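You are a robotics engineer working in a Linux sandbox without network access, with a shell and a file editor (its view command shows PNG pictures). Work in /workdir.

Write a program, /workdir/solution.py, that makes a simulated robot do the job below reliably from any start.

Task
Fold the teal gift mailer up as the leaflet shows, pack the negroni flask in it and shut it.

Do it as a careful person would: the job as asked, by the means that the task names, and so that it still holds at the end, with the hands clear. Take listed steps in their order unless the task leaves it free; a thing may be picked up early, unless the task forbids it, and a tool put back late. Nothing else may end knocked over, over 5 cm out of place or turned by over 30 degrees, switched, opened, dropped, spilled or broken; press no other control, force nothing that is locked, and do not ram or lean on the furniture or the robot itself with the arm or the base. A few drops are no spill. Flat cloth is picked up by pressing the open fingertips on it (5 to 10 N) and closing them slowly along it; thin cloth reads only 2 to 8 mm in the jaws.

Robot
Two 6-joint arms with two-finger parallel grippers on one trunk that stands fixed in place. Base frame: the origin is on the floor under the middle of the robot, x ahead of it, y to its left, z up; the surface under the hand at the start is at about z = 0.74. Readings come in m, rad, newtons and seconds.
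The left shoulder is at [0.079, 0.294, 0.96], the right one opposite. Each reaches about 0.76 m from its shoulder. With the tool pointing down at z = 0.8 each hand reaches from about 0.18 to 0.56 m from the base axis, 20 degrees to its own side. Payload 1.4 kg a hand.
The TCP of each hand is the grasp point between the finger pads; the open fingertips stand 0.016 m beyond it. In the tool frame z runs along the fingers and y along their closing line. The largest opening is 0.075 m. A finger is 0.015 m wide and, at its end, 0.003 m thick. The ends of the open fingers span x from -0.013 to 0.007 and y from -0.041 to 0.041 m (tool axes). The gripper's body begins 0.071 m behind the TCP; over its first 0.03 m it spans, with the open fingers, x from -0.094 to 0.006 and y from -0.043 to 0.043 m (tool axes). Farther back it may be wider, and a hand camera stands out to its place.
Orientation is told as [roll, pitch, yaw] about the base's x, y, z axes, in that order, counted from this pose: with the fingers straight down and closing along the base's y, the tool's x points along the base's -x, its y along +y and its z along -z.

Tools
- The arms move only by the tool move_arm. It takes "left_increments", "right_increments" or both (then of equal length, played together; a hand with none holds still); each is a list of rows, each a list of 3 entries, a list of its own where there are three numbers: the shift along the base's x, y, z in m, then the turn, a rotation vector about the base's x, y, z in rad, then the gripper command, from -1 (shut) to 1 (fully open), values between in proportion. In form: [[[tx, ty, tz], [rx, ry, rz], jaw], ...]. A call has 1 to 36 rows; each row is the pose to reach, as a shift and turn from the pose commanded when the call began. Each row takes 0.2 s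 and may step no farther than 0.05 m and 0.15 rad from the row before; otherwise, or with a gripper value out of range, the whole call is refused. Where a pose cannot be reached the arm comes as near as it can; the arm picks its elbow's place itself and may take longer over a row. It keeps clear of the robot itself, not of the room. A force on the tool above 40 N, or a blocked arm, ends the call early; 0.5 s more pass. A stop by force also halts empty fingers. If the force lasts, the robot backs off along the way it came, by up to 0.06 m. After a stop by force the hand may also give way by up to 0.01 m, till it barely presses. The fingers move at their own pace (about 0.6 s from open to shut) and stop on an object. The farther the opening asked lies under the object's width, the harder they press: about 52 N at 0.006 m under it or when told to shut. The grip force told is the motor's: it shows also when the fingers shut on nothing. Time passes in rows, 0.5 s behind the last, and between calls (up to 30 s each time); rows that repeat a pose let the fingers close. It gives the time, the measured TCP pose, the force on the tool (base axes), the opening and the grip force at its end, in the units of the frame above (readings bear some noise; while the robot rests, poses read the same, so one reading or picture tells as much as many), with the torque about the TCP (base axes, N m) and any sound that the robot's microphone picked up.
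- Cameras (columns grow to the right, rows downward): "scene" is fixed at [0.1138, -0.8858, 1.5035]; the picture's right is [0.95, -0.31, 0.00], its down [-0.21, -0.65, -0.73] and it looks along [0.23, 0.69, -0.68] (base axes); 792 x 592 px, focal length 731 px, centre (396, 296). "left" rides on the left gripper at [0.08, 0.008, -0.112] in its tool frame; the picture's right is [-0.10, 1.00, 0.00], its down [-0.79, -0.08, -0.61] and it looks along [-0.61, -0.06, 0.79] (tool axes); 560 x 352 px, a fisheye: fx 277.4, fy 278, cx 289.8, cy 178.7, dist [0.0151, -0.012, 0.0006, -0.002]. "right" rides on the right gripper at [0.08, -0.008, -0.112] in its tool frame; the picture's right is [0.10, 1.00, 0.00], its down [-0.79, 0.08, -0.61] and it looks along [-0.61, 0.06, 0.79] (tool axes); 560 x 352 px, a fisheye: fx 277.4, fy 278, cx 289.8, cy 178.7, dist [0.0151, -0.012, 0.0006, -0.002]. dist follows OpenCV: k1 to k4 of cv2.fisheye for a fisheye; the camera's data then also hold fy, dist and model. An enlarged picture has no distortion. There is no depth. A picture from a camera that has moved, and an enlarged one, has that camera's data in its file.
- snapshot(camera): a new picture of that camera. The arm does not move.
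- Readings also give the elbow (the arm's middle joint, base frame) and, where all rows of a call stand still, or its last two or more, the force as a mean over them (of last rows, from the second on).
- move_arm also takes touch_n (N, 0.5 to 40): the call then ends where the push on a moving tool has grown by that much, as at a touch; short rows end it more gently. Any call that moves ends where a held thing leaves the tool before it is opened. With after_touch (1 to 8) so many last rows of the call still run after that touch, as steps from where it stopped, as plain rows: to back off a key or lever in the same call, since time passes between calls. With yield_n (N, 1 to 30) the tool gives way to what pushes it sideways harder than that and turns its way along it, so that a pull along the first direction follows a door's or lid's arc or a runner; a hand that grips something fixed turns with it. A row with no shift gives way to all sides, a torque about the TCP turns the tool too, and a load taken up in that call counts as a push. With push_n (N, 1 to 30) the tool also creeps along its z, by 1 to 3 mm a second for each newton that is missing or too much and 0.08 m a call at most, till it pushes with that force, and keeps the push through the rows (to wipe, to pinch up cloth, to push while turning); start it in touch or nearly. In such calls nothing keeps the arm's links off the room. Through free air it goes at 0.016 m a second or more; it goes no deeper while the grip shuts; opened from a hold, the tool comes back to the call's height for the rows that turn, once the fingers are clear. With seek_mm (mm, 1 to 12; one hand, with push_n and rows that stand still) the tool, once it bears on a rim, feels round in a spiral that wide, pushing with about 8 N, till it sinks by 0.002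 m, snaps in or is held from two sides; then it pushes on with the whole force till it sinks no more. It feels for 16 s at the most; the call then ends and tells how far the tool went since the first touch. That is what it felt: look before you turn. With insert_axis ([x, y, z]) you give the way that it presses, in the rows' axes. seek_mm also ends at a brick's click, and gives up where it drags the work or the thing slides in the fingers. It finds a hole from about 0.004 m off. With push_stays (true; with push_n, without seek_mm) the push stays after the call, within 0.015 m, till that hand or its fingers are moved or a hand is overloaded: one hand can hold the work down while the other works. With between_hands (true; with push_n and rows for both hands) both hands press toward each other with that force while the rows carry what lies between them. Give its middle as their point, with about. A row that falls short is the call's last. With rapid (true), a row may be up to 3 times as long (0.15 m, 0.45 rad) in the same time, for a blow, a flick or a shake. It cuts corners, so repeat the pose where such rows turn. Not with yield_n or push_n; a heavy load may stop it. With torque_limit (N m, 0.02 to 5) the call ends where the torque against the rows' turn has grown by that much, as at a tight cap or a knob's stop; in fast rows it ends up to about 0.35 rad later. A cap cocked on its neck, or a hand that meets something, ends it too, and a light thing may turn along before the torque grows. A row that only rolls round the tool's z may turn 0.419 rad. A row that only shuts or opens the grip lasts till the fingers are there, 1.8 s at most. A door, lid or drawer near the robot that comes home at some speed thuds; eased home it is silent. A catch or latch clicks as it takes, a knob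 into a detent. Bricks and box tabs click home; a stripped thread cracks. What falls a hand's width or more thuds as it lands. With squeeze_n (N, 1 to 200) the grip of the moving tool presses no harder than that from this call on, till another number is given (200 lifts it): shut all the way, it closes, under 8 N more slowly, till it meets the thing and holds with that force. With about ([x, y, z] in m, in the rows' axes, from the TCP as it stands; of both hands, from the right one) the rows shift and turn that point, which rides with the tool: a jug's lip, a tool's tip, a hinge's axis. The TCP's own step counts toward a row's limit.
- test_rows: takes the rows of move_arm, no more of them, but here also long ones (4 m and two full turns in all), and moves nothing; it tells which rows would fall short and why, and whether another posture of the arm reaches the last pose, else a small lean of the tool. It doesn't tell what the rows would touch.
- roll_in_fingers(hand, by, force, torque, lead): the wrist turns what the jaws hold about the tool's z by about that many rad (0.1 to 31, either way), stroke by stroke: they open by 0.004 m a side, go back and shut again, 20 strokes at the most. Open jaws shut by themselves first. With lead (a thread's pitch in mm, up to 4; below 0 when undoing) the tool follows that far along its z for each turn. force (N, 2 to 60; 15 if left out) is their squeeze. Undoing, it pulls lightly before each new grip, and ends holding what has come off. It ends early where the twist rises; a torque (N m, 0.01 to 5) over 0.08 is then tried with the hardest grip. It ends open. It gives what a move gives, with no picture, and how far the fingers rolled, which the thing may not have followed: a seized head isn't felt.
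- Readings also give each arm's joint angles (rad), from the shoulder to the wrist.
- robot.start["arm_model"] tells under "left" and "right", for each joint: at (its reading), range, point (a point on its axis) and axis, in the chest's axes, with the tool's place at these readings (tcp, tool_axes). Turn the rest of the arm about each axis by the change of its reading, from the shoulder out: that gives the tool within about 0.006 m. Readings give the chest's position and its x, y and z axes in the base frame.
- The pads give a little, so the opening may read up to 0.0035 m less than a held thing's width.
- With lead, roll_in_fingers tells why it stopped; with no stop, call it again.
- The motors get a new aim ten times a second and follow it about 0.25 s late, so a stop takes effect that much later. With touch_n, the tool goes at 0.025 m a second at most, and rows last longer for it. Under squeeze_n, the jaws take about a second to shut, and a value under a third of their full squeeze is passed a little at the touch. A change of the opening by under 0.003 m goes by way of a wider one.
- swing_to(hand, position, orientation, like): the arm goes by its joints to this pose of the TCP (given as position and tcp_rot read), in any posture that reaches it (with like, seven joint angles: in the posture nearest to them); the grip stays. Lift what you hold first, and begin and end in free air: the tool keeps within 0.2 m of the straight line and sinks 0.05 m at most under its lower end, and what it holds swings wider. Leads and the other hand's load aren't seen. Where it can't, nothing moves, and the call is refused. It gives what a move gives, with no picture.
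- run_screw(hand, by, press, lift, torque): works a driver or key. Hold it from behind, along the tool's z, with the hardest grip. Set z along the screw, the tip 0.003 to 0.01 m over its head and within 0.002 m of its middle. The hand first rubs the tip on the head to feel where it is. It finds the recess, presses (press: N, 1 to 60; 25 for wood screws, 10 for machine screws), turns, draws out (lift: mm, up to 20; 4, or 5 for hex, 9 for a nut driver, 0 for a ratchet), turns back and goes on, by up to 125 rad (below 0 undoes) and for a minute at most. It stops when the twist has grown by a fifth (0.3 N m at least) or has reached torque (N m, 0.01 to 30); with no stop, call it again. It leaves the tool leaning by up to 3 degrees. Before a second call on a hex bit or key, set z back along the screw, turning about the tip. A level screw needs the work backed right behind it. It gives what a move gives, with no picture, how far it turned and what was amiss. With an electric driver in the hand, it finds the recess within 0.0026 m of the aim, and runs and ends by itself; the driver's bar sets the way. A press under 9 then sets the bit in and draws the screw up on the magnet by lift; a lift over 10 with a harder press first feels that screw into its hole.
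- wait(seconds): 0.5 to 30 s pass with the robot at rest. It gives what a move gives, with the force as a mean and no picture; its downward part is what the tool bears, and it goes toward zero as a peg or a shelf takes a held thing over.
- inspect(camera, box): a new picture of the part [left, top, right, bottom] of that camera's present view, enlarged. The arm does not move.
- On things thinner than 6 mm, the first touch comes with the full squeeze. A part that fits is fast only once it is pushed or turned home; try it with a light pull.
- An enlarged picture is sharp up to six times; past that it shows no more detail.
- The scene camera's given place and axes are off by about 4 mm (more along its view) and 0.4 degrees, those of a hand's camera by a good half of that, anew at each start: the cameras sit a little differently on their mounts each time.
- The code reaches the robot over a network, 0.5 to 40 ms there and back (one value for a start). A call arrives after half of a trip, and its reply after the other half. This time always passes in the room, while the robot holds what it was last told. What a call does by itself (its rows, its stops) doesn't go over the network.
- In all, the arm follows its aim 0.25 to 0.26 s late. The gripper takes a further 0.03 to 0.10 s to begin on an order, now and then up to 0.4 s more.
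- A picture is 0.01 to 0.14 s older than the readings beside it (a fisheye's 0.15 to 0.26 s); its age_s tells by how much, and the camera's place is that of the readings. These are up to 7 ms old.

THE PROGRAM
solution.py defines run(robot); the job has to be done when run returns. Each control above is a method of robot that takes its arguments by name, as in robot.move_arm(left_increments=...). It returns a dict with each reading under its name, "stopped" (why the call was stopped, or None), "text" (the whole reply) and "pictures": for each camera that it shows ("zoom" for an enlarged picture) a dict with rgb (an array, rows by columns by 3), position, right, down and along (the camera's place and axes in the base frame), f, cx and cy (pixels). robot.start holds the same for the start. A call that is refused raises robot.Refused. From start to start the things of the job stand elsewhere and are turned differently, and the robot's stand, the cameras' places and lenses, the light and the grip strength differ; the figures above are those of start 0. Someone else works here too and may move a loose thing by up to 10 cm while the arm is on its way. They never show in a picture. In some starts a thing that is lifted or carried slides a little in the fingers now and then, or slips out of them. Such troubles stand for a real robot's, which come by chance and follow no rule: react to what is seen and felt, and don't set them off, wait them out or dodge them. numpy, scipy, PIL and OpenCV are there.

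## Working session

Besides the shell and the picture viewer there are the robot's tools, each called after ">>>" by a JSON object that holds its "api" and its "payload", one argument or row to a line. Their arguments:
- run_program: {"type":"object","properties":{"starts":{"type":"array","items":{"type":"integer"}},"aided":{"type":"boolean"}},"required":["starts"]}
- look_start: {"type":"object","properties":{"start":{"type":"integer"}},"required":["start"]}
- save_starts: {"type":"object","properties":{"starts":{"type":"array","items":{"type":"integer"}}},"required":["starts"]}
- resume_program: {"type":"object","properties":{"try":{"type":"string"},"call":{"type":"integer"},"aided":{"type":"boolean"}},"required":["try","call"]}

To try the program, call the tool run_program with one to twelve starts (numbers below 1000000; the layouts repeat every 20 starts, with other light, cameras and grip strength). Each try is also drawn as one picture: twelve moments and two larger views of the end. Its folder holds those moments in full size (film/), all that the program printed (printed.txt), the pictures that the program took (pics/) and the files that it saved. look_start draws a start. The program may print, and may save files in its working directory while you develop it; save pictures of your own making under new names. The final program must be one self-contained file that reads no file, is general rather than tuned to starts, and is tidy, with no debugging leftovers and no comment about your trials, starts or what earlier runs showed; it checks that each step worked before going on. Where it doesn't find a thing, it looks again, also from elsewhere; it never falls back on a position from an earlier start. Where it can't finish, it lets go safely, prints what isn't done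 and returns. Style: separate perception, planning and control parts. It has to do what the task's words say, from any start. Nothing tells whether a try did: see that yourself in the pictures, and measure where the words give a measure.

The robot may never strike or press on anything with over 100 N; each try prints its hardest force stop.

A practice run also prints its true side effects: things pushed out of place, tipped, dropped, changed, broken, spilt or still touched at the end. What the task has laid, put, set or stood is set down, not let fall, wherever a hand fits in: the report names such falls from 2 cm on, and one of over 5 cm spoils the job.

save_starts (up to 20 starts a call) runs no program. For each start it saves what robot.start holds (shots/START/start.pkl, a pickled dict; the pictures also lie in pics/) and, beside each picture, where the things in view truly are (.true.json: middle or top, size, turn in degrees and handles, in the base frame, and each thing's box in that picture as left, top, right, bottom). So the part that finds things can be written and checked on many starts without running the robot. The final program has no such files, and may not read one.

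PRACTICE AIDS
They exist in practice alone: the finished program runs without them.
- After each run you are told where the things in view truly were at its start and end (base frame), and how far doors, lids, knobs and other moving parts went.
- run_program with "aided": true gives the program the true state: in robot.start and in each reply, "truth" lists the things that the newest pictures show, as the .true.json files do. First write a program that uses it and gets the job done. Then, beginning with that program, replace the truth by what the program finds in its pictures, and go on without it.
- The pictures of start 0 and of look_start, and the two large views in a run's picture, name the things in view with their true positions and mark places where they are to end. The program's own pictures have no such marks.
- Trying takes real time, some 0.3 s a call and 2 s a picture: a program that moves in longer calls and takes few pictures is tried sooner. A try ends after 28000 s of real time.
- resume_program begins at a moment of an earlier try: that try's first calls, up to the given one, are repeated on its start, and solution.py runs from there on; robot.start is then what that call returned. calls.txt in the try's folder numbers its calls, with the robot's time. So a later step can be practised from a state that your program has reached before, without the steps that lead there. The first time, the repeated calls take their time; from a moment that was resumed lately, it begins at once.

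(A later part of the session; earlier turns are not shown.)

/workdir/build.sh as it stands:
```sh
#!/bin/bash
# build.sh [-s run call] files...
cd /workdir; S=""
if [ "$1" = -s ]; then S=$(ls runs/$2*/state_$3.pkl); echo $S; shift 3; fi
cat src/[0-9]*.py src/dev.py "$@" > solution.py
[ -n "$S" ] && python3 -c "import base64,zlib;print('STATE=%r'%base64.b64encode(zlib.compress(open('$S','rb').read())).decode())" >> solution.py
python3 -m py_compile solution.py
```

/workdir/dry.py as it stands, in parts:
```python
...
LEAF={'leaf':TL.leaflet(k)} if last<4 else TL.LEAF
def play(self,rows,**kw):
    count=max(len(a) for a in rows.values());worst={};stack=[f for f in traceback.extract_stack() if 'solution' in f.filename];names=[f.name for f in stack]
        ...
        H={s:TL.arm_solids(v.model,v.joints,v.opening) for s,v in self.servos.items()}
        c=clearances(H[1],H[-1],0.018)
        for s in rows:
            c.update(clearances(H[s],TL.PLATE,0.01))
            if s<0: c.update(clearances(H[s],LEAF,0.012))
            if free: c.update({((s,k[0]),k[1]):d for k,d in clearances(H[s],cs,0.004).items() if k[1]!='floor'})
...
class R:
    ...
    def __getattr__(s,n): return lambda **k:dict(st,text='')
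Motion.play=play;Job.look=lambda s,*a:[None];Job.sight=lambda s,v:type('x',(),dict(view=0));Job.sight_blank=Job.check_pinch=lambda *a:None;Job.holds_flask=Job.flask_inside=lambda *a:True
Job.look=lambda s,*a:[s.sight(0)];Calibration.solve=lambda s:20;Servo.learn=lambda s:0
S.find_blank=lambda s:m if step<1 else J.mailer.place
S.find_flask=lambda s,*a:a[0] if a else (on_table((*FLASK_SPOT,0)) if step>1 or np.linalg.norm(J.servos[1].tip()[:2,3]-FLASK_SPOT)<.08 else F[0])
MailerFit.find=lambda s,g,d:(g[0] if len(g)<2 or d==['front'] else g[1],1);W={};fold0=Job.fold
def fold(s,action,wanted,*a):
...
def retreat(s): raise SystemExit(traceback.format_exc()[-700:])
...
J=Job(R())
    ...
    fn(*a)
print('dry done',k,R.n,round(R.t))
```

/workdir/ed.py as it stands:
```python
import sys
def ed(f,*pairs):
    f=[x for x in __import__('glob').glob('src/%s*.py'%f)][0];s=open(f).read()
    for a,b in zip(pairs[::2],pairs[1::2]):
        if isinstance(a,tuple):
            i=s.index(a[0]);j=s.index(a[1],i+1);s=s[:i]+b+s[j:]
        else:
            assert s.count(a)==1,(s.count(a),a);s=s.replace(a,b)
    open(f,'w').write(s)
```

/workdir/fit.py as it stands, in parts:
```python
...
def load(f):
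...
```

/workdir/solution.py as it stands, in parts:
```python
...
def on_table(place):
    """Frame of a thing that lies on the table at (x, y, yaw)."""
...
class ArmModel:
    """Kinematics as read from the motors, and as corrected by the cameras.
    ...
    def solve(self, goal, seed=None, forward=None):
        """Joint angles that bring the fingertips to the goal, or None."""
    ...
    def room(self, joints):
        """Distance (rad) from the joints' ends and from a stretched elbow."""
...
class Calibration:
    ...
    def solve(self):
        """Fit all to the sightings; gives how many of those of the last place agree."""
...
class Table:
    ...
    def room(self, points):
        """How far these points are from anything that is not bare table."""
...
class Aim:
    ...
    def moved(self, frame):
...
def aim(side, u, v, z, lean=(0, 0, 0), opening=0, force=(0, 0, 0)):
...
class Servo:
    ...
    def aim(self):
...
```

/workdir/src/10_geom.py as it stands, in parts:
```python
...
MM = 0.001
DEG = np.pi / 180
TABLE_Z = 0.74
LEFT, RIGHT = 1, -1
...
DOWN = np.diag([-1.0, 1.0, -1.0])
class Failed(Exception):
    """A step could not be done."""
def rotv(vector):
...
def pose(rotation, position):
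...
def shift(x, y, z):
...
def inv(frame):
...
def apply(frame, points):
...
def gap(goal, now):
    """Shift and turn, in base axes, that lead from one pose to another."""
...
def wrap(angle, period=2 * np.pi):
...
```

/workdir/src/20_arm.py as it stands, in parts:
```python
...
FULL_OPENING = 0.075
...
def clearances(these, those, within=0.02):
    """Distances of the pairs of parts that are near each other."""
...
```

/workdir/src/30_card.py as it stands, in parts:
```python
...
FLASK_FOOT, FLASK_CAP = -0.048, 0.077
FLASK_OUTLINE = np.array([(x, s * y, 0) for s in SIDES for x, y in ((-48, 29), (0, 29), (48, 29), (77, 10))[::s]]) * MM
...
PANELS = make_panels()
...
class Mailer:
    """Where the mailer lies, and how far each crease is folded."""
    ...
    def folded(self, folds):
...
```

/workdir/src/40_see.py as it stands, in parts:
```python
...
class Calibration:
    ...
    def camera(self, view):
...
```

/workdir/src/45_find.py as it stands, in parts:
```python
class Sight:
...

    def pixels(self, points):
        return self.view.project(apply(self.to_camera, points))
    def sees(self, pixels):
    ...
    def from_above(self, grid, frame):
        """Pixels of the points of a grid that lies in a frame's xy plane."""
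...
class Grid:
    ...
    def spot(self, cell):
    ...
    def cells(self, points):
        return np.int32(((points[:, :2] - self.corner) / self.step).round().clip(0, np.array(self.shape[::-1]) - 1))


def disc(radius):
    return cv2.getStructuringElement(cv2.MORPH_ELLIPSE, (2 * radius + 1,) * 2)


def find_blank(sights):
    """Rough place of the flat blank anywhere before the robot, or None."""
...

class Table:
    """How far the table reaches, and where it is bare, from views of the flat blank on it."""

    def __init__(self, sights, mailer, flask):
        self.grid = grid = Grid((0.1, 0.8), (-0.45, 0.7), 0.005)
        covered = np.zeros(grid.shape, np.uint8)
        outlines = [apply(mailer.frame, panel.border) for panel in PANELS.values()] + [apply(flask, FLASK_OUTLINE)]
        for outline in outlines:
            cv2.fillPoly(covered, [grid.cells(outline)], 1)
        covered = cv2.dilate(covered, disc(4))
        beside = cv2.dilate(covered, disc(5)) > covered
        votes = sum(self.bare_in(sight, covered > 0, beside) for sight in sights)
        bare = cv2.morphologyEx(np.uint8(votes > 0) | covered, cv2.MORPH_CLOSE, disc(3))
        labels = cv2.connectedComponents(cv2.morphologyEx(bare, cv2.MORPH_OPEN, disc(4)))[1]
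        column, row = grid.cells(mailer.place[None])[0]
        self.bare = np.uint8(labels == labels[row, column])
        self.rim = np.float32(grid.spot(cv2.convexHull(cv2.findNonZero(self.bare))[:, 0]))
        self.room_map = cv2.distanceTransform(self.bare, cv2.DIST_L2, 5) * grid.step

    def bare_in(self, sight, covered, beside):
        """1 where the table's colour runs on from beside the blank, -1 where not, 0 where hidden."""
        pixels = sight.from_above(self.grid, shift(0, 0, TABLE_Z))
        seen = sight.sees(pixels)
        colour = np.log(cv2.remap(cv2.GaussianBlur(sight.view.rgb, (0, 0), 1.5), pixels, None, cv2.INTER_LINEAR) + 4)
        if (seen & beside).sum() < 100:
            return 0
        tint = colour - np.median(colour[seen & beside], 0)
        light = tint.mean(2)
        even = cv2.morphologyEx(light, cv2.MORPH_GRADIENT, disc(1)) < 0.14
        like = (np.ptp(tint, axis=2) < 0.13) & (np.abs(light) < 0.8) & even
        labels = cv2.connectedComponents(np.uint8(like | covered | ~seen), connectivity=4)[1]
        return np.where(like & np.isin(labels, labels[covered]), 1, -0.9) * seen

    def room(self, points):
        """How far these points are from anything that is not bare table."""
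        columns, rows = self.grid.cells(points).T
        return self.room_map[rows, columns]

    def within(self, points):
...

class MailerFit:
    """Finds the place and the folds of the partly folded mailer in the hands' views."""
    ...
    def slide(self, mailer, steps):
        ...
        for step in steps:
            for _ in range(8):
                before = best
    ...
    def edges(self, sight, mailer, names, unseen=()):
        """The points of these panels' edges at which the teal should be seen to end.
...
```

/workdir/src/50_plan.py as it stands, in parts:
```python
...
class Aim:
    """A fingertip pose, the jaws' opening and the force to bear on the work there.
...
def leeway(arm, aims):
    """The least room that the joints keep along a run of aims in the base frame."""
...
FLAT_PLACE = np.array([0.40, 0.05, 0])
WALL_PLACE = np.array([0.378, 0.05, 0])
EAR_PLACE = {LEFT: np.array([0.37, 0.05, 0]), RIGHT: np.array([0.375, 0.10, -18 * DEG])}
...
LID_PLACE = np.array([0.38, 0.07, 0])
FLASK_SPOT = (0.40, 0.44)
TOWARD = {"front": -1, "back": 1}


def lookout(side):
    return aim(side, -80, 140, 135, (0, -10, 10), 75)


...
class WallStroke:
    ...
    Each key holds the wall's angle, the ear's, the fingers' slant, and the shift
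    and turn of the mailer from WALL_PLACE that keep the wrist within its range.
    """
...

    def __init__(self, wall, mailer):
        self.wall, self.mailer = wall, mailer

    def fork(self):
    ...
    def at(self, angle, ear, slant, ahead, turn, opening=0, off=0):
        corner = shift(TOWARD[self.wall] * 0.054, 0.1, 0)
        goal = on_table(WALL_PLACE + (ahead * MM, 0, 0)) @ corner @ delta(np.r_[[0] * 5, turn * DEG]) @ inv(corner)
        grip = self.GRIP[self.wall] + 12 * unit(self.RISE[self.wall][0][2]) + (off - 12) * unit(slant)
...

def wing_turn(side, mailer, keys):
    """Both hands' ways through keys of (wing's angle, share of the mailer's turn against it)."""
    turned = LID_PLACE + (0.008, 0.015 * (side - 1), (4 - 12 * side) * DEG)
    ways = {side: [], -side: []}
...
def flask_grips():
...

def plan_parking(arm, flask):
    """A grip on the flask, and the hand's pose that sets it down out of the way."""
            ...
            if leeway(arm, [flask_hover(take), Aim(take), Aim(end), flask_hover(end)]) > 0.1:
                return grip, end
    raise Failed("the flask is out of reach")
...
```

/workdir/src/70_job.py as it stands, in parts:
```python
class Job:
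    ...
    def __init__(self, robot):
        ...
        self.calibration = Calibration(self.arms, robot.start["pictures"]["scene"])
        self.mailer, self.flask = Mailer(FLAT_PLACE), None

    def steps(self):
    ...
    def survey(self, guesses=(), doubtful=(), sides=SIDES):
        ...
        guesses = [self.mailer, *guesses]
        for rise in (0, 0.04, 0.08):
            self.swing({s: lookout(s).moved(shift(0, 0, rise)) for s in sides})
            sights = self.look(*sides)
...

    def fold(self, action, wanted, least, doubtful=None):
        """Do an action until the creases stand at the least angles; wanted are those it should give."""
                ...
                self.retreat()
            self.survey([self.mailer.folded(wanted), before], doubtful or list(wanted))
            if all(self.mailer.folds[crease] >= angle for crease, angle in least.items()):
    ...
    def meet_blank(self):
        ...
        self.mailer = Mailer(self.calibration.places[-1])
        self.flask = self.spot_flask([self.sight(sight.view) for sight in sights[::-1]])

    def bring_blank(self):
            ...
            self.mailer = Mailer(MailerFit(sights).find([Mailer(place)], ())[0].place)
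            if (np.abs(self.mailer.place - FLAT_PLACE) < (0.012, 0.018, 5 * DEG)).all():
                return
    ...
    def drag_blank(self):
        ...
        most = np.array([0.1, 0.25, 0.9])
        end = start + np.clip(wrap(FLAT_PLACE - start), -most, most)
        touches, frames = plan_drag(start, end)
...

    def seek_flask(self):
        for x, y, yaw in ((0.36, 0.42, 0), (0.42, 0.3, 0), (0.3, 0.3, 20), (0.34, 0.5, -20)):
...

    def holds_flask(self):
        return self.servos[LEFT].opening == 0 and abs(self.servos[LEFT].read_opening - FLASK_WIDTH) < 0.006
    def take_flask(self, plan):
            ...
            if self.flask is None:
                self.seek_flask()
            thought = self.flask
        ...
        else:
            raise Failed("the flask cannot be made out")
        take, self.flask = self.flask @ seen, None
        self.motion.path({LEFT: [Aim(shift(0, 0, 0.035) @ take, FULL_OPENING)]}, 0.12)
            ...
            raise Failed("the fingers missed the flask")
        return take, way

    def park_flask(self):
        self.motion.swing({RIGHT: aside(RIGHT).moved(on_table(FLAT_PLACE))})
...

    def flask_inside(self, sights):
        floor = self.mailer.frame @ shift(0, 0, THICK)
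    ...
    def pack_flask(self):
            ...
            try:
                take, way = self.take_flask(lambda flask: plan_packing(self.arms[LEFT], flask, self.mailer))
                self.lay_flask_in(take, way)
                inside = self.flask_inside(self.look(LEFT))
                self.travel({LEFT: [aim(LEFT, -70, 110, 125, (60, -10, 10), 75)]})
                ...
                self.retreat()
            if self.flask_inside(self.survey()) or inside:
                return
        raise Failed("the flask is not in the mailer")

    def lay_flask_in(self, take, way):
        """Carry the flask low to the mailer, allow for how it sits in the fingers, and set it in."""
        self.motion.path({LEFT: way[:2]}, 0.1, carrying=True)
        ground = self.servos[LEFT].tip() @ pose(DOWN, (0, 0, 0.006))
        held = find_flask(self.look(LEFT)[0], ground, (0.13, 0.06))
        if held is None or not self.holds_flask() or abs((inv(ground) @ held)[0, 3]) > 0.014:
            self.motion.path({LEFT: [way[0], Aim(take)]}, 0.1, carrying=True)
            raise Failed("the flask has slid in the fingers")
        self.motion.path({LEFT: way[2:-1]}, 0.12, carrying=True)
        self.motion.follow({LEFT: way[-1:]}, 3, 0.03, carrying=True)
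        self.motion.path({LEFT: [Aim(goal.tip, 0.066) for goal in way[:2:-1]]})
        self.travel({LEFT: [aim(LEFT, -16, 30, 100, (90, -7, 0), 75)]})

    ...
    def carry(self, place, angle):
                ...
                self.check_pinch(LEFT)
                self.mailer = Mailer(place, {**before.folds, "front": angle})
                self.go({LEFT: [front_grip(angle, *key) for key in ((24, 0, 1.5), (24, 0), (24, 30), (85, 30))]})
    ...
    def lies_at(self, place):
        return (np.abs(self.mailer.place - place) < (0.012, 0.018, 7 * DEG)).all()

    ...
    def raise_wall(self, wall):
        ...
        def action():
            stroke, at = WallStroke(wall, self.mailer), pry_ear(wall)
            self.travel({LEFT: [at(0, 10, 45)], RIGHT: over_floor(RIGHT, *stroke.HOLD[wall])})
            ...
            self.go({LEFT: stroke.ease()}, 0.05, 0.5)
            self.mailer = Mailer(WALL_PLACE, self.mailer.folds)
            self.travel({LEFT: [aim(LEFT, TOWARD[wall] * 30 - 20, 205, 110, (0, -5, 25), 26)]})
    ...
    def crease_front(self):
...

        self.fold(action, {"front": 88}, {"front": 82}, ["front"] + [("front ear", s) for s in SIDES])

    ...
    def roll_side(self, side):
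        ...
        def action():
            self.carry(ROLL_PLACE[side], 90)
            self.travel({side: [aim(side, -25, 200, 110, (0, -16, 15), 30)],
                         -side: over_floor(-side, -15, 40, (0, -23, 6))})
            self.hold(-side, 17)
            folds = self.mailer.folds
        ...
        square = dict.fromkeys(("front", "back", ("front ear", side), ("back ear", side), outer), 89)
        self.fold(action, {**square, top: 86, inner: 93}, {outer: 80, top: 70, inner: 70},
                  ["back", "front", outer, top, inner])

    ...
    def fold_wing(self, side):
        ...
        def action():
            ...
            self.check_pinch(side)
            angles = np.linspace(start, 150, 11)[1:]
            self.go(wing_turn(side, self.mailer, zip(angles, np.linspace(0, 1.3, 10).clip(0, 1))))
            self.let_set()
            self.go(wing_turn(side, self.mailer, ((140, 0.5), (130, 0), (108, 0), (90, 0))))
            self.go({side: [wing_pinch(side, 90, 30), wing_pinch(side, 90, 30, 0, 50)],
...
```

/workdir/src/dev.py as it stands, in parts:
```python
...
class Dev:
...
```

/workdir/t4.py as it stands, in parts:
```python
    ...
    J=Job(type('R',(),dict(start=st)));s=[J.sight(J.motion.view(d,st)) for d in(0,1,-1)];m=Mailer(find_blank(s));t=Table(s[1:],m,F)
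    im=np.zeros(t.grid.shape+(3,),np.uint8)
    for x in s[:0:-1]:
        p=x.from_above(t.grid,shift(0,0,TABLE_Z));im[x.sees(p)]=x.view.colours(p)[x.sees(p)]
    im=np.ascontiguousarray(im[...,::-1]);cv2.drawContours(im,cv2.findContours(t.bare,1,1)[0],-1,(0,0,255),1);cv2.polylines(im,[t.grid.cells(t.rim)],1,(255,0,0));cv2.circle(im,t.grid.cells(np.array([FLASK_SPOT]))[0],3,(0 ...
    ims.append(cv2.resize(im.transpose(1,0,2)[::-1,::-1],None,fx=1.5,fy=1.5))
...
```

View /workdir/pics/m.png

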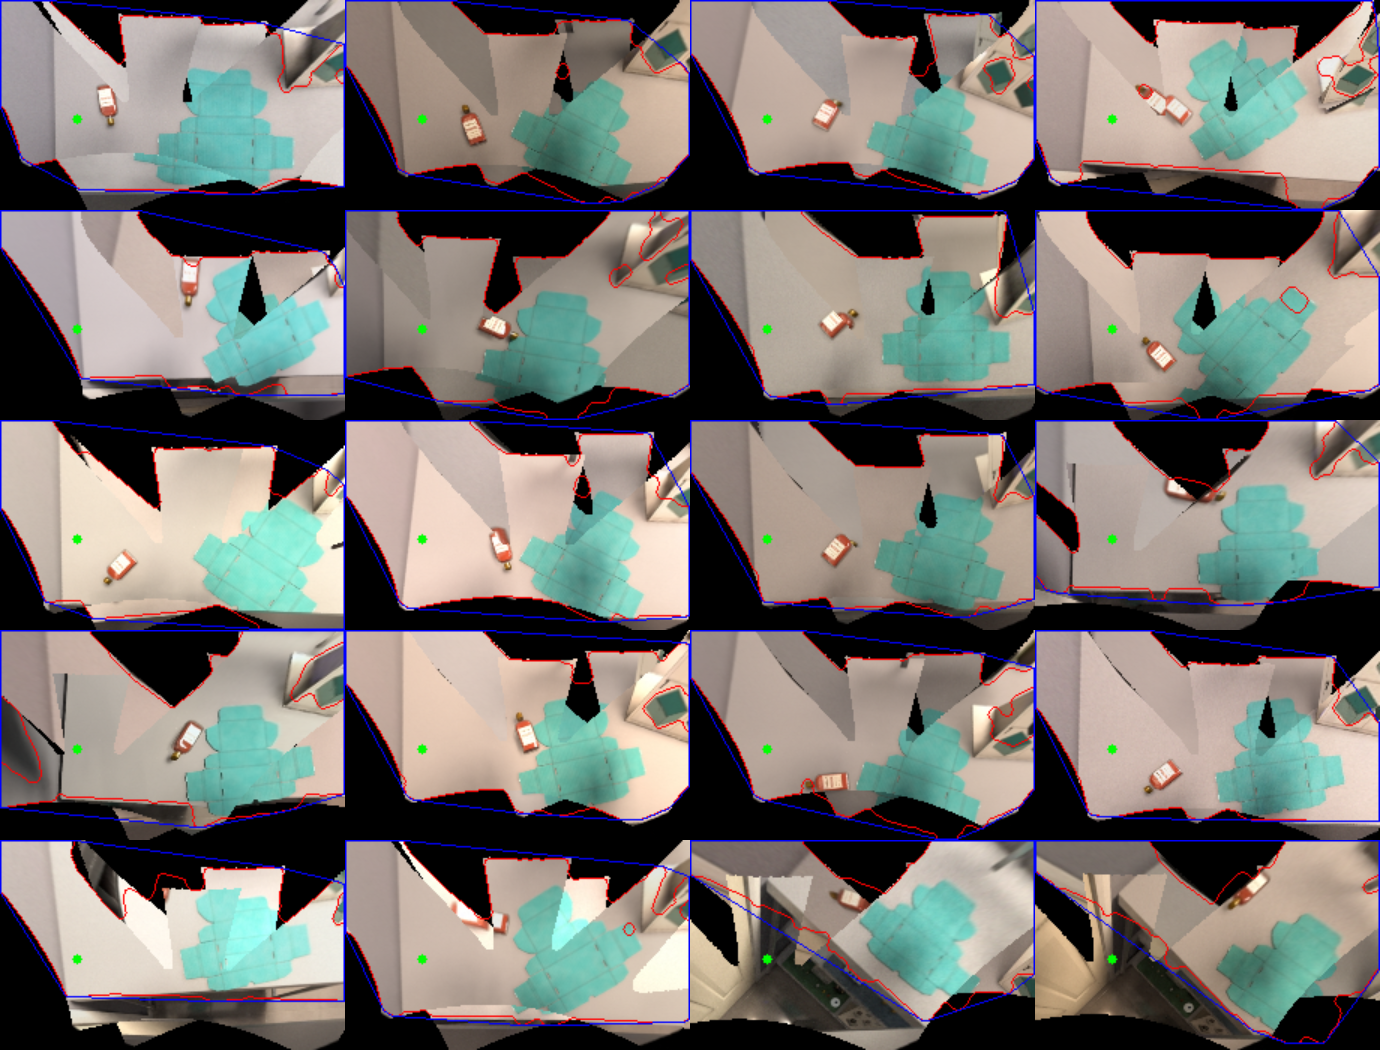

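```bash
cd /workdir && python3 - <<'E'
from ed import ed
ed('45',('class Table:','class MailerFit:'),'''class Table:
    """The table's edges: the long straight lines that are seen round blank and flask."""

    def __init__(self, sights, mailer, flask):
        grid = Grid((0.17, 0.75), (-0.3, 0.68), 0.003)
        things = np.array([mailer.place[:2], flask[:2, 3]])
        covered = np.zeros(grid.shape, np.uint8)
        for outline in [apply(mailer.frame, panel.border) for panel in PANELS.values()] + [apply(flask, FLASK_OUTLINE)]:
            cv2.fillPoly(covered, [grid.cells(outline)], 1)
        uncovered = cv2.dilate(covered, np.ones((13, 13))) == 0
        points, slope = [], []
        for sight in sights:
            pixels = sight.from_above(grid, shift(0, 0, TABLE_Z))
            seen = (cv2.erode(np.uint8(sight.sees(pixels)), np.ones((5, 5))) > 0) & uncovered
            light = cv2.GaussianBlur(np.log(sight.view.rgb.mean(2) + 20), (0, 0), 1)
            light = cv2.GaussianBlur(cv2.remap(light, pixels, None, cv2.INTER_LINEAR), (0, 0), 1.2)
            fine = np.dstack(np.gradient(light)[::-1])
            rough = cv2.GaussianBlur(fine.clip(-0.02, 0.02), (0, 0), 5)
            points.append(grid.points[seen.ravel(), :2] - things[0])
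            slope.append(np.where(fine * (fine - rough) > 0, fine - rough, 0)[seen])
        points, slope, self.edges = np.vstack(points), np.vstack(slope), []
        for angle in np.arange(20, 250, 0.5) * DEG:
            out = np.array([np.cos(angle), np.sin(angle)])
            across, along = slope @ out, np.abs(slope @ (out[1], -out[0]))
            lane = np.int32(points @ out / grid.step).clip(0)
            seen = np.bincount(lane)
            steps = np.abs(np.bincount(lane, np.sign(across) * (np.abs(across) > 0.0025 + 1.5 * along)))
            lanes = np.flatnonzero((steps > 0.5 * seen) & (steps > 0.12 / grid.step))
            reaches = [reach for reach in lanes * grid.step + things[0] @ out if reach > (things @ out).max() + 0.03]
            if reaches:
                self.edges.append(np.r_[out, reaches[0]])

    def within(self, points):
        """How far the outermost of these points lies within the edges."""
        return min([(edge[2] - points[:, :2] @ edge[:2]).min() for edge in self.edges], default=1.0)


''','''

def disc(radius):
    return cv2.getStructuringElement(cv2.MORPH_ELLIPSE, (2 * radius + 1,) * 2)
''','',
'''        return np.int32(((points[:, :2] - self.corner) / self.step).round().clip(0, np.array(self.shape[::-1]) - 1))''','''        return np.int32(((points[:, :2] - self.corner) / self.step).round())''')
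s=open('t4.py').read()
s=s.replace("im=np.zeros(t.grid","t.grid=Grid((.1,.8),(-.45,.7),.005);im=np.zeros(t.grid")
i=s.index("cv2.drawContours");j=s.index("cv2.circle(im")
s=s[:i]+"ins=np.all([t.grid.points[:,:2]@e[:2]<e[2] for e in t.edges+[np.r_[0,0,1]]],0).reshape(t.grid.shape);cv2.drawContours(im,cv2.findContours(np.uint8(ins),1,1)[0],-1,(0,0,255),1);"+s[j:]
open('t4.py','w').write(s)
s=open('dry.py').read()
s=s.replace("        c=clearances(H[1],H[-1],0.018)\n","""        c=clearances(H[1],H[-1],0.018)
        if 2<step<11:
            for so,at in H[1].values(): p=apply(at,so.points);LOW.append(p[p[:,2]<TABLE_Z+.042]);YM[step]=max(YM.get(step,0),round(p[:,1].max(),3))
""").replace("def play(","LOW=[];YM={}\ndef play(",1)+"\nif len(sys.argv)>4: pickle.dump(np.vstack(LOW),open('low.pkl','wb'));print(YM)\n"
open('dry.py','w').write(s)
E
./build.sh; time python3 t4.py; python3 dry.py 0 4 10 x | tail -1; python3 -c "
import pickle,numpy as np
p=pickle.load(open('low.pkl','rb'))
for x in np.arange(.2,.6,.02):
    q=p[(p[:,0]>x)&(p[:,0]<x+.02)]
    if len(q): print(round(x,2),q[:,1].max().round(3),q[q[:,2]<.772][:,1].max(initial=0).round(3))"
```

```text
{3: np.float64(0.307), 4: np.float64(0.389), 5: np.float64(0.332), 6: np.float64(0.395), 7: np.float64(0.423), 8: np.float64(0.37), 9: np.float64(0.457), 10: np.float64(0.333)}
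0.2 0.36 0.0
0.22 0.355 0.34
0.24 0.353 0.0
0.26 0.29 0.183
0.28 0.31 0.3
0.3 0.382 0.368
0.32 0.366 0.366
0.34 0.369 0.367
0.36 0.37 0.333
0.38 0.341 0.34
0.4 0.349 0.345
0.42 0.349 0.346
0.44 0.351 0.346
0.46 0.345 0.339
0.48 0.283 0.268
0.5 0.283 0.185
0.52 0.283 0.0
0.54 0.283 0.0
0.56 0.24 0.0
real	0m12.738s
user	0m14.864s
sys	0m0.141s
```

View /workdir/pics/m.png

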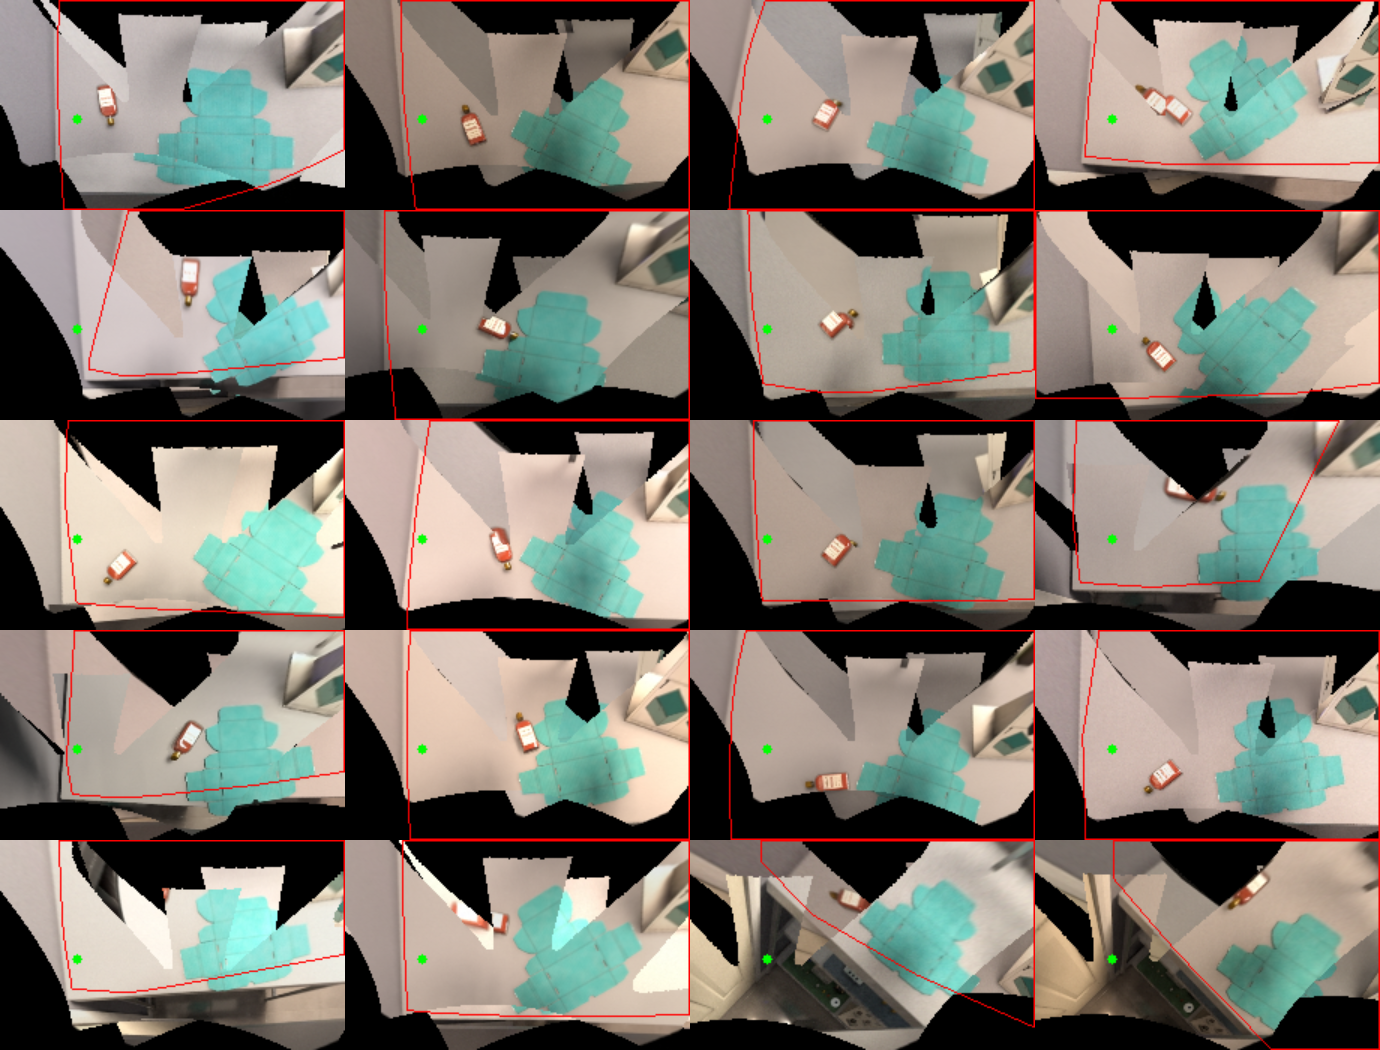

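```bash
cd /workdir && python3 - <<'E'
from solution import *
st=pickle.load(open('shots/0/start.pkl','rb'));a=ArmModel(st,1)
for back in (0,-8,-15,-25,-35):
    print(back,[max([r for r in np.arange(.3,.75,.005) if a.room(a.solve(aim(1,0,0,z,(0,back,0)).moved(on_table((.079+r,.294,0))).tip))>.1],default=0).round(3) for z in (6,41,106)])
E
```

```text
0 [np.float64(0.465), np.float64(0.46), np.float64(0.445)]
-8 [np.float64(0.5), np.float64(0.495), np.float64(0.48)]
-15 [np.float64(0.53), np.float64(0.53), np.float64(0.515)]
-25 [np.float64(0.58), np.float64(0.575), np.float64(0.56)]
-35 [np.float64(0.62), np.float64(0.62), np.float64(0.605)]
```

```bash
cd /workdir && python3 - <<'E'
from ed import ed
ed('45',
('''        points, slope, self.edges =''','''    def within'''),'''        points, slope, lines = np.vstack(points), np.vstack(slope), []
        for angle in np.arange(20, 250, 0.5) * DEG:
            out = np.array([np.cos(angle), np.sin(angle)])
            across, along = slope @ out, np.abs(slope @ (out[1], -out[0]))
            lane = np.int32(points @ out / grid.step).clip(0)
            seen = np.bincount(lane)
            steps = np.abs(np.bincount(lane, np.sign(across) * (np.abs(across) > 0.0025 + 1.5 * along)))
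            reaches = np.arange(len(seen)) * grid.step + things[0] @ out
            clear = (steps > 0.5 * seen) & (steps > 0.12 / grid.step) & (reaches > (things @ out).max() + 0.03)
            if clear.any():
                lines.append((steps[clear].max(), np.r_[out, reaches[clear].min()]))
        lines = [line for _, line in sorted(lines, key=lambda found: -found[0])]
        self.edges = lines[:1] + [line for line in lines if abs(line[:2] @ lines[0][:2]) < 0.12][:1]

''')
ed('50',
'FLASK_SPOT = (0.40, 0.44)\n','''# What blank and hands sweep over meanwhile, in mm.
SWEPT = np.float32([(150, -300), (150, 370), (380, 382), (475, 350), (485, 285), (560, 285), (610, 200),
                    (685, 150), (685, -300)])
''',
'''def lookout(side):
    return aim(side, -80, 140, 135, (0, -10, 10), 75)
''','''def lookout(side, high=False):
    return aim(side, -85, 140, 200, (0, -18, 10), 75) if high else aim(side, -80, 140, 135, (0, -10, 10), 75)
''',
'from WALL_PLACE that keep','from its place that keep',
'''    def __init__(self, wall, mailer):
        self.wall, self.mailer = wall, mailer
''','''    def __init__(self, wall, mailer, place):
        self.wall, self.mailer, self.place = wall, mailer, place
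''','on_table(WALL_PLACE + (ahead','on_table(self.place + (ahead',
'def wing_turn(side, mailer, keys):','def wing_turn(side, mailer, place, keys):','turned = LID_PLACE +','turned = place +')
s=open('src/50_plan.py').read()
s=s[:s.index('def plan_parking')]+'''def flask_room(flask, site, table):
    """How far a flask lies from the table's edges and from what is swept over."""
    outline = apply(flask, FLASK_OUTLINE)
    return min(table.within(outline) - 0.015,
               *(-MM * cv2.pointPolygonTest(SWEPT, tuple(point[:2] / MM), True) for point in outline - site))


def plan_site(table, shoulder):
    """A shift of all places of work that keeps the mailer on the table, and good spots for the flask."""
    floor = np.array([(u, v, 0) for u in (-0.04, 0.04) for v in (-0.047, 0.047)])
    spots = [on_table((x, y, yaw)) for x in np.arange(0.3, 0.65, 0.02) for y in np.arange(0.1, 0.46, 0.02)
             for yaw in np.arange(0, 360, 30) * DEG]
    spots = [spot for spot in spots if table.within(apply(spot, FLASK_OUTLINE)) > 0.015]

    def merit(spot, site):
        way = (spot[:3, 3] - shoulder)[:2]
        strain = np.linalg.norm(way) + 0.2 * abs(way @ spot[:2, 1])
        return min(flask_room(spot, site, table), 0.022) - 0.02 * strain - 0.3 * max(strain - 0.56, 0)

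    options = []
    for back in np.arange(0, 0.11, 0.02):
        site = np.array([0.25 * back, -back, 0])
        support = min(table.within(apply(on_table(place + site), floor))
                      for place in (*EAR_PLACE.values(), *ROLL_PLACE.values()))
        ranked = sorted(spots, key=lambda spot: -merit(spot, site))[:24]
        if ranked:
            options.append((min(support, 0.015) + merit(ranked[0], site) - 0.3 * back, site, ranked))
    if not options:
        raise Failed("there is no room on the table")
    return max(options, key=lambda option: option[0])[1:]


def grips_in_reach(arm, flask):
    for grip in flask_grips():
        take = flask @ grip
        if leeway(arm, [flask_hover(take), Aim(shift(0, 0, 0.04) @ take), Aim(take)]) > 0.1:
            yield grip, take


def plan_parking(arm, flask, spots):
    """A grip on the flask, and the hand's pose that sets it down on one of the spots."""
    for grip, take in grips_in_reach(arm, flask):
        for end in (spot @ grip for spot in spots):
            if leeway(arm, [flask_hover(end), Aim(shift(0, 0, 0.04) @ end), Aim(end), Aim(take)]) > 0.1:
                return grip, end
    return None


def plan_packing(arm, flask, mailer):
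    """A grip on the flask, and the hand's poses on the way into the mailer."""
    for grip, take in grips_in_reach(arm, flask):
        cap_left = np.sign(grip[0, 0])
        middle = -cap_left * (FLASK_FOOT + FLASK_CAP) / 2 / MM
        way = [Aim(shift(0, 0, 0.014) @ take)]
        for u, v, z, yaw, back in ((-25, 205, 14, 15, -3), (-25, 185, 72, 5, -7), (-10, middle, 72, 0, -7),
                                   (-3, middle, 28, 0, -7), (-1, middle, 16, 0, -7)):
            turn = rotv((0, back * DEG, 0)) @ rotv((0, 0, (90 * cap_left + yaw) * DEG))
            way.append(Aim(mailer.frame @ pose(turn, np.array([u, v, z]) * MM) @ grip))
        if abs(grip[2, 1]) < 0.01 and leeway(arm, way) > 0.1:
            return grip, way
    return None


def plan_coaxing(arm, flask):
    """A fingertip above a flask that cannot be gripped where it lies, and the shift that draws it nearer."""
    way = (flask[:3, 3] - arm.points[0]) * (1, 1, 0)
    distance = np.linalg.norm(way)
    frame = on_table((*flask[:2, 3], np.arctan2(way[1], way[0])))
    over = aim(LEFT, 0, 0, 42, (0, np.interp(distance, (0.42, 0.65), (0, -50)), 0)).moved(frame)
    return over, way / distance * np.clip(0.36 - distance, -0.06, 0.06)


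'''
open('src/50_plan.py','w').write(s)
ed('70',
'''        self.mailer, self.flask = Mailer(FLAT_PLACE), None
''','''        self.mailer, self.flask, self.table = Mailer(FLAT_PLACE), None, None
        self.site, self.packed = np.zeros(3), False
''',
'self.swing({s: lookout(s).moved(shift(0, 0, rise)) for s in sides})','self.swing({s: lookout(s, self.packed).moved(shift(0, 0, rise)) for s in sides})',
'for rise in (0, 0.04, 0.08):','for rise in (0, 0.025, 0.05):',
('    def fold(self','        for _ in range'),'''    def fold(self, action, wanted, least, doubtful=None, sprung=()):
        """Do an action until the creases stand at the least angles.

        It should give the wanted angles; sprung lists others that it may leave.
        """
''',
'self.survey([self.mailer.folded(wanted), before], doubtful or list(wanted))','self.survey([*map(self.mailer.folded, (wanted, *sprung)), before], doubtful or list(wanted))',
'''        self.flask = self.spot_flask([self.sight(sight.view) for sight in sights[::-1]])
''','''        self.seek_flask(sights)
        self.table = Table([sight.from_camera(self.calibration.camera(sight.view))
                            for sight in sights if sight.view.side], self.mailer, self.flask)
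''',
'self.mailer.place - FLAT_PLACE) <','self.mailer.place - FLAT_PLACE - self.site) <','wrap(FLAT_PLACE - start)','wrap(FLAT_PLACE + self.site - start)',
('    def seek_flask','    def holds_flask'),'''    def seek_flask(self, sights):
        """Look over the table until the flask is found; the views are added to the sights."""
        for x, y, yaw in ((0.4, 0.28, 0), (0.48, 0.15, -10), (0.3, 0.3, -20), (0.36, 0.15, 30)):
            self.motion.swing({LEFT: aim(LEFT, 0, 0, 215, (yaw, -20, 0), 75).moved(on_table((x, y, 0))),
                               RIGHT: lookout(RIGHT, True).moved(on_table(FLAT_PLACE * (1, -1, 0)))})
            sights += self.look(0, LEFT)
            self.flask = self.spot_flask(sights[::-1])
            if self.flask is not None:
                return
        raise Failed("the flask is out of sight")

    def coax_flask(self):
        """Slide the flask into reach under a fingertip."""
        over, way = plan_coaxing(self.arms[LEFT], self.flask)
        self.motion.swing({LEFT: over.moved(shift(0, 0, 0.04))})
        self.motion.path({LEFT: [over]})
        self.motion.feel_down([LEFT])
        self.motion.bear({LEFT: (0, 0, -6)})
        pull = 3 * way / np.linalg.norm(way) + (0, 0, -6)
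        self.motion.path({LEFT: [Aim(shift(*way) @ self.servos[LEFT].tip(), 0, pull)]}, 0.04)
        self.servos[LEFT].relax()
        self.lift(LEFT, 40)
        self.flask = shift(*way) @ self.flask

''',
('''                self.seek_flask()''','''        else:
            raise Failed("the flask cannot be made out")'''),'''                self.seek_flask([])
            planned = plan(self.flask)
            if planned is None:
                self.coax_flask()
                continue
            thought = self.flask @ planned[0]
            self.motion.swing({LEFT: flask_hover(thought)})
            self.flask = self.spot_flask(self.look(LEFT))
            planned = None if self.flask is None else plan(self.flask)
            if planned is not None:
                moved = gap(self.flask @ planned[0], thought)
                if np.linalg.norm(moved[:3]) < 0.02 and np.linalg.norm(moved[3:]) < 0.4:
                    break
''',
'raise Failed("the flask cannot be made out")','raise Failed("the flask cannot be gripped")',
'take, self.flask = self.flask @ seen, None','take, self.flask = self.flask @ planned[0], None',
'        return take, way\n','        return (take, *planned)\n',
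('    def park_flask','    def flask_inside'),'''    def set_flask_down(self, opening):
        self.motion.feel_down([LEFT], 0.004, 6, carrying=True)
        self.servos[LEFT].relax()
        end = shift(0, 0, 0.001) @ self.servos[LEFT].tip()
        self.motion.path({LEFT: [Aim(shift(0, 0, z) @ end, opening) for z in (0, 0, 0.04)]})
        return end

    def park_flask(self):
        self.site, spots = plan_site(self.table, self.arms[LEFT].points[0])
        enough = min(flask_room(spots[-1], self.site, self.table), 0.022) - 0.012
        for _ in range(self.TRIES + 1):
            if self.flask is not None and flask_room(self.flask, self.site, self.table) > enough:
                return
            try:
                take, _, end = self.take_flask(lambda flask: plan_parking(self.arms[LEFT], flask, spots))
                self.motion.path({LEFT: [Aim(shift(0, 0, 0.014) @ spot) for spot in (take, end)]}, 0.1, carrying=True)
                self.motion.path({LEFT: [flask_hover(self.set_flask_down(FULL_OPENING))]}, 0.12)
                self.flask = self.spot_flask(self.look(LEFT))
            except Failed:
                self.retreat()
        raise Failed("the flask stays in the way")

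''',
'''                take, way = self.take_flask(lambda flask: plan_packing(self.arms[LEFT], flask, self.mailer))
                self.lay_flask_in(take, way)
''','''                self.lay_flask_in(*self.take_flask(lambda flask: plan_packing(self.arms[LEFT], flask, self.mailer)))
''',
'''            if self.flask_inside(self.survey()) or inside:
                return
''','''            self.packed = self.flask_inside(self.survey()) or inside
            if self.packed:
                return
''','def lay_flask_in(self, take, way):','def lay_flask_in(self, take, grip, way):',
'"""Carry the flask low to the mailer, allow for how it sits in the fingers, and set it in."""','"""Carry the flask low to the mailer, see that it still sits right in the fingers, and set it in."""',
'ground = self.servos[LEFT].tip() @ pose(DOWN, (0, 0, 0.006))','ground = self.servos[LEFT].tip() @ inv(grip)',
'''            self.motion.path({LEFT: [way[0], Aim(take)]}, 0.1, carrying=True)
''','''            self.set_flask_down(FULL_OPENING)
''',
('''        self.motion.path({LEFT: way[2:-1]}''','''        self.travel({LEFT: [aim(LEFT, -16'''),'''        self.motion.path({LEFT: way[2:]}, 0.13, carrying=True)
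        self.set_flask_down(0.066)
''','''self.travel({LEFT: [aim(LEFT, -16, 30, 100, (90, -7, 0), 75)]})''','''self.travel({LEFT: [aim(LEFT, -8, 0, 80, (90, -7, 5), 66), aim(LEFT, -16, 30, 100, (90, -7, 0), 75)]})''',
'def lay_flask_in(self, take, grip, way):','def lay_flask_in(self, grip, way):',
'        return (take, *planned)\n','        return planned\n',
'''                take, _, end = self.take_flask(lambda flask: plan_parking(self.arms[LEFT], flask, spots))
                self.motion.path({LEFT: [Aim(shift(0, 0, 0.014) @ spot) for spot in (take, end)]}, 0.1, carrying=True)
''','''                _, way = self.take_flask(lambda flask: plan_parking(self.arms[LEFT], flask, spots))
                self.motion.path({LEFT: way}, 0.1, carrying=True)
''',
'self.mailer = Mailer(place, {**before.folds','self.mailer = Mailer(place + self.site, {**before.folds',
'np.abs(self.mailer.place - place) <','np.abs(self.mailer.place - place - self.site) <',
'WallStroke(wall, self.mailer)','WallStroke(wall, self.mailer, WALL_PLACE + self.site)','Mailer(WALL_PLACE, self.mailer.folds)','Mailer(stroke.place, self.mailer.folds)',
'wing_turn(side, self.mailer, zip','wing_turn(side, self.mailer, place, zip','wing_turn(side, self.mailer, ((140','wing_turn(side, self.mailer, place, ((140',
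'''            angles = np.linspace(start, 150, 11)[1:]
''','''            angles, place = np.linspace(start, 150, 11)[1:], LID_PLACE + self.site
''',
'''{outer: 80, top: 70, inner: 70},
                  ["back", "front", outer, top, inner])''','''{outer: 80}, ["back", "front", outer],
                  [{outer: 50, top: 42, inner: 62}, {outer: 45, top: 26, inner: 6}])''',
'''            self.carry(ROLL_PLACE[side], 90)
''','''            self.carry(ROLL_PLACE[side], 90)
            if self.mailer.folds[outer] > 8:
                self.survey(doubtful=[top, inner])
''',
'''        self.fold(action, {"front": 88}, {"front": 82}''','''        self.fold(action, {"front": 88}, {"front": 83}''')
ed('50','''"""A grip on the flask, and the hand's pose that sets it down on one of the spots."""''','''"""A grip on the flask, and the hand's poses on the way to one of the spots."""''',
'return grip, end','return grip, [Aim(shift(0, 0, 0.014) @ tip) for tip in (take, end)]')
ed('45','''    def pixels(self, points):''','''    def from_camera(self, camera):
        """Take over a better estimate of the camera's place."""
        self.eye, self.to_camera = camera[:3, 3], inv(camera)
        return self

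    def pixels(self, points):''')
s=open('dry.py').read()
i=s.index("S.find_flask=");j=s.index("\n",i)
s=s[:i]+'''S.find_flask=lambda s,*a:a[0] if a else F[0]
def sfd(s,o,f=Job.set_flask_down): t=s.servos[1].tip();F[0]=on_table((*t[:2,3],np.arctan2(t[1,0],t[0,0])+np.pi*(GR[0][0,0]<0)));return f(s,o)
def tf(s,p,f=Job.take_flask): r=f(s,p);GR[0]=r[0];print('  take pitch %.0f roll %.0f'%(np.arcsin(r[0][2,0])/DEG,np.arcsin(r[0][2,1])/DEG));return r
def cx(s,f=Job.coax_flask): f(s);F[0]=s.flask;print('  coax')
GR=[0];Job.set_flask_down,Job.take_flask,Job.coax_flask=sfd,tf,cx;S.Table=lambda *a:TB'''+s[j:]
s=s.replace("Motion.play=play;","J=Job(R());_s=[J.sight(J.motion.view(d,st)) for d in(0,1,-1)];TB=Table(_s[1:],Mailer(m),F[0])\nMotion.play=play;").replace("dict(view=0)","dict(view=type('v',(),dict(side=0)))").replace("print('dry done',k,R.n,round(R.t))","print('dry done',k,R.n,round(R.t),J.site/MM,F[0][:2,3]/MM,round(np.arctan2(F[0][1,0],F[0][0,0])/DEG),[(round(np.arctan2(e[1],e[0])/DEG),round(e[2]/MM)) for e in TB.edges])")
open('dry.py','w').write(s)
E
./build.sh; seq 0 19 | xargs -P2 -I{} sh -c 'timeout 100 python3 dry.py {} 0 1 2>&1 | tail -5 | cut -c1-150 | tr "\n" " " | sed "s/$/\n/"'; python3 dry.py 0 | sed -n '/^11 /,$p' | cut -c1-170
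```

```text
  take pitch 0 roll 0 dry done 1 11 18 [ 0. -0.  0.] [480. 420.] 0 [(94, 471)] 
  take pitch 0 roll 0 dry done 0 11 17 [ 0. -0.  0.] [480. 420.] 180 [(91, 497)] 
  take pitch 0 roll 0 dry done 2 11 19 [ 0. -0.  0.] [300. 440.] 0 [(77, 634)] 
  take pitch 0 roll 0 dry done 3 11 20 [ 0. -0.  0.] [360. 440.] 0 [(176, -227), (85, 564)] 
  take pitch -20 roll 0 dry done 4 11 20 [ 0. -0.  0.] [580. 340.] 180 [(95, 384), (-179, -247)] 
  take pitch 0 roll 0 dry done 5 11 23 [ 0. -0.  0.] [300. 440.] 0 [(92, 546)] 
  take pitch 0 roll 0 dry done 6 11 20 [ 0. -0.  0.] [480. 420.] 0 [(96, 446), (-178, -190)] 
  take pitch 0 roll 0 dry done 7 11 19 [ 0. -0.  0.] [300. 440.] 0 [(-176, -173)] 
  take pitch 0 roll 0 dry done 8 11 20 [ 0. -0.  0.] [520. 380.] 150 [(91, 477), (175, -145)] 
  take pitch 0 roll 0 dry done 9 11 19 [ 0. -0.  0.] [520. 380.] 150 [(85, 508)] 
  take pitch 0 roll 0 dry done 10 11 20 [ 0. -0.  0.] [520. 380.] -30 [(94, 446), (180, -189)] 
  take pitch 0 roll 0 dry done 11 11 23 [ 0. -0.  0.] [340. 440.] 0 [(178, -229), (88, 595)] 
  take pitch 0 roll 0 dry done 12 11 22 [ 0. -0.  0.] [360. 440.] 180 [(176, -214), (90, 514)] 
  take pitch 0 roll 0 dry done 13 11 20 [ 0. -0.  0.] [480. 420.] 0 [(92, 483)] 
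  take pitch 0 roll 0 dry done 14 11 21 [ 0. -0.  0.] [300. 440.] 180 [(84, 619)] 
  take pitch 0 roll 0 dry done 15 11 19 [ 0. -0.  0.] [300. 440.] 180 [(90, 539)] 
  take pitch -30 roll 0 dry done 16 11 20 [ 0. -0.  0.] [500. 420.] -180 [(178, -274), (95, 445)] 
  take pitch 0 roll 0 dry done 17 11 21 [ 0. -0.  0.] [480. 420.] 0 [(92, 488), (178, -202)] 
  take pitch -40 roll 0 dry done 19 11 21 [ 10. -40.   0.] [640. 280.] 180 [(132, -118)] 
  coax   take pitch -20 roll 0 dry done 18 17 30 [  25. -100.    0.] [620. 240.] 0 [(138, -200)] 
11 pack the flask 235 400
  take pitch 0 roll 0
12 fold the lid's right wing 251 432
  253 self.go({side: [wing_pinch(side, start, opening) for opening [((camera, (leaf, 14)), 11)]
  254 self.go(wing_turn(side, self.mailer, place, zip(angles, np.l [((rail, camera), 17)]
13 fold the lid's left wing 258 449
  261 self.go(wing_turn(side, self.mailer, place, zip(angles, np.l [((camera, rail), 17)]
14 fold the tuck flap 265 466
15 shut the lid 274 483
  299 self.lift(RIGHT, 60) [(((-1, (finger, -1, 0)), (outer, -1)), 2), (((-1, (finger, -1, 0)), (top, -1)), 2)]
dry done 0 300 513 [ 0. -0.  0.] [378.3  55.5] 90 [(91, 497)]
```

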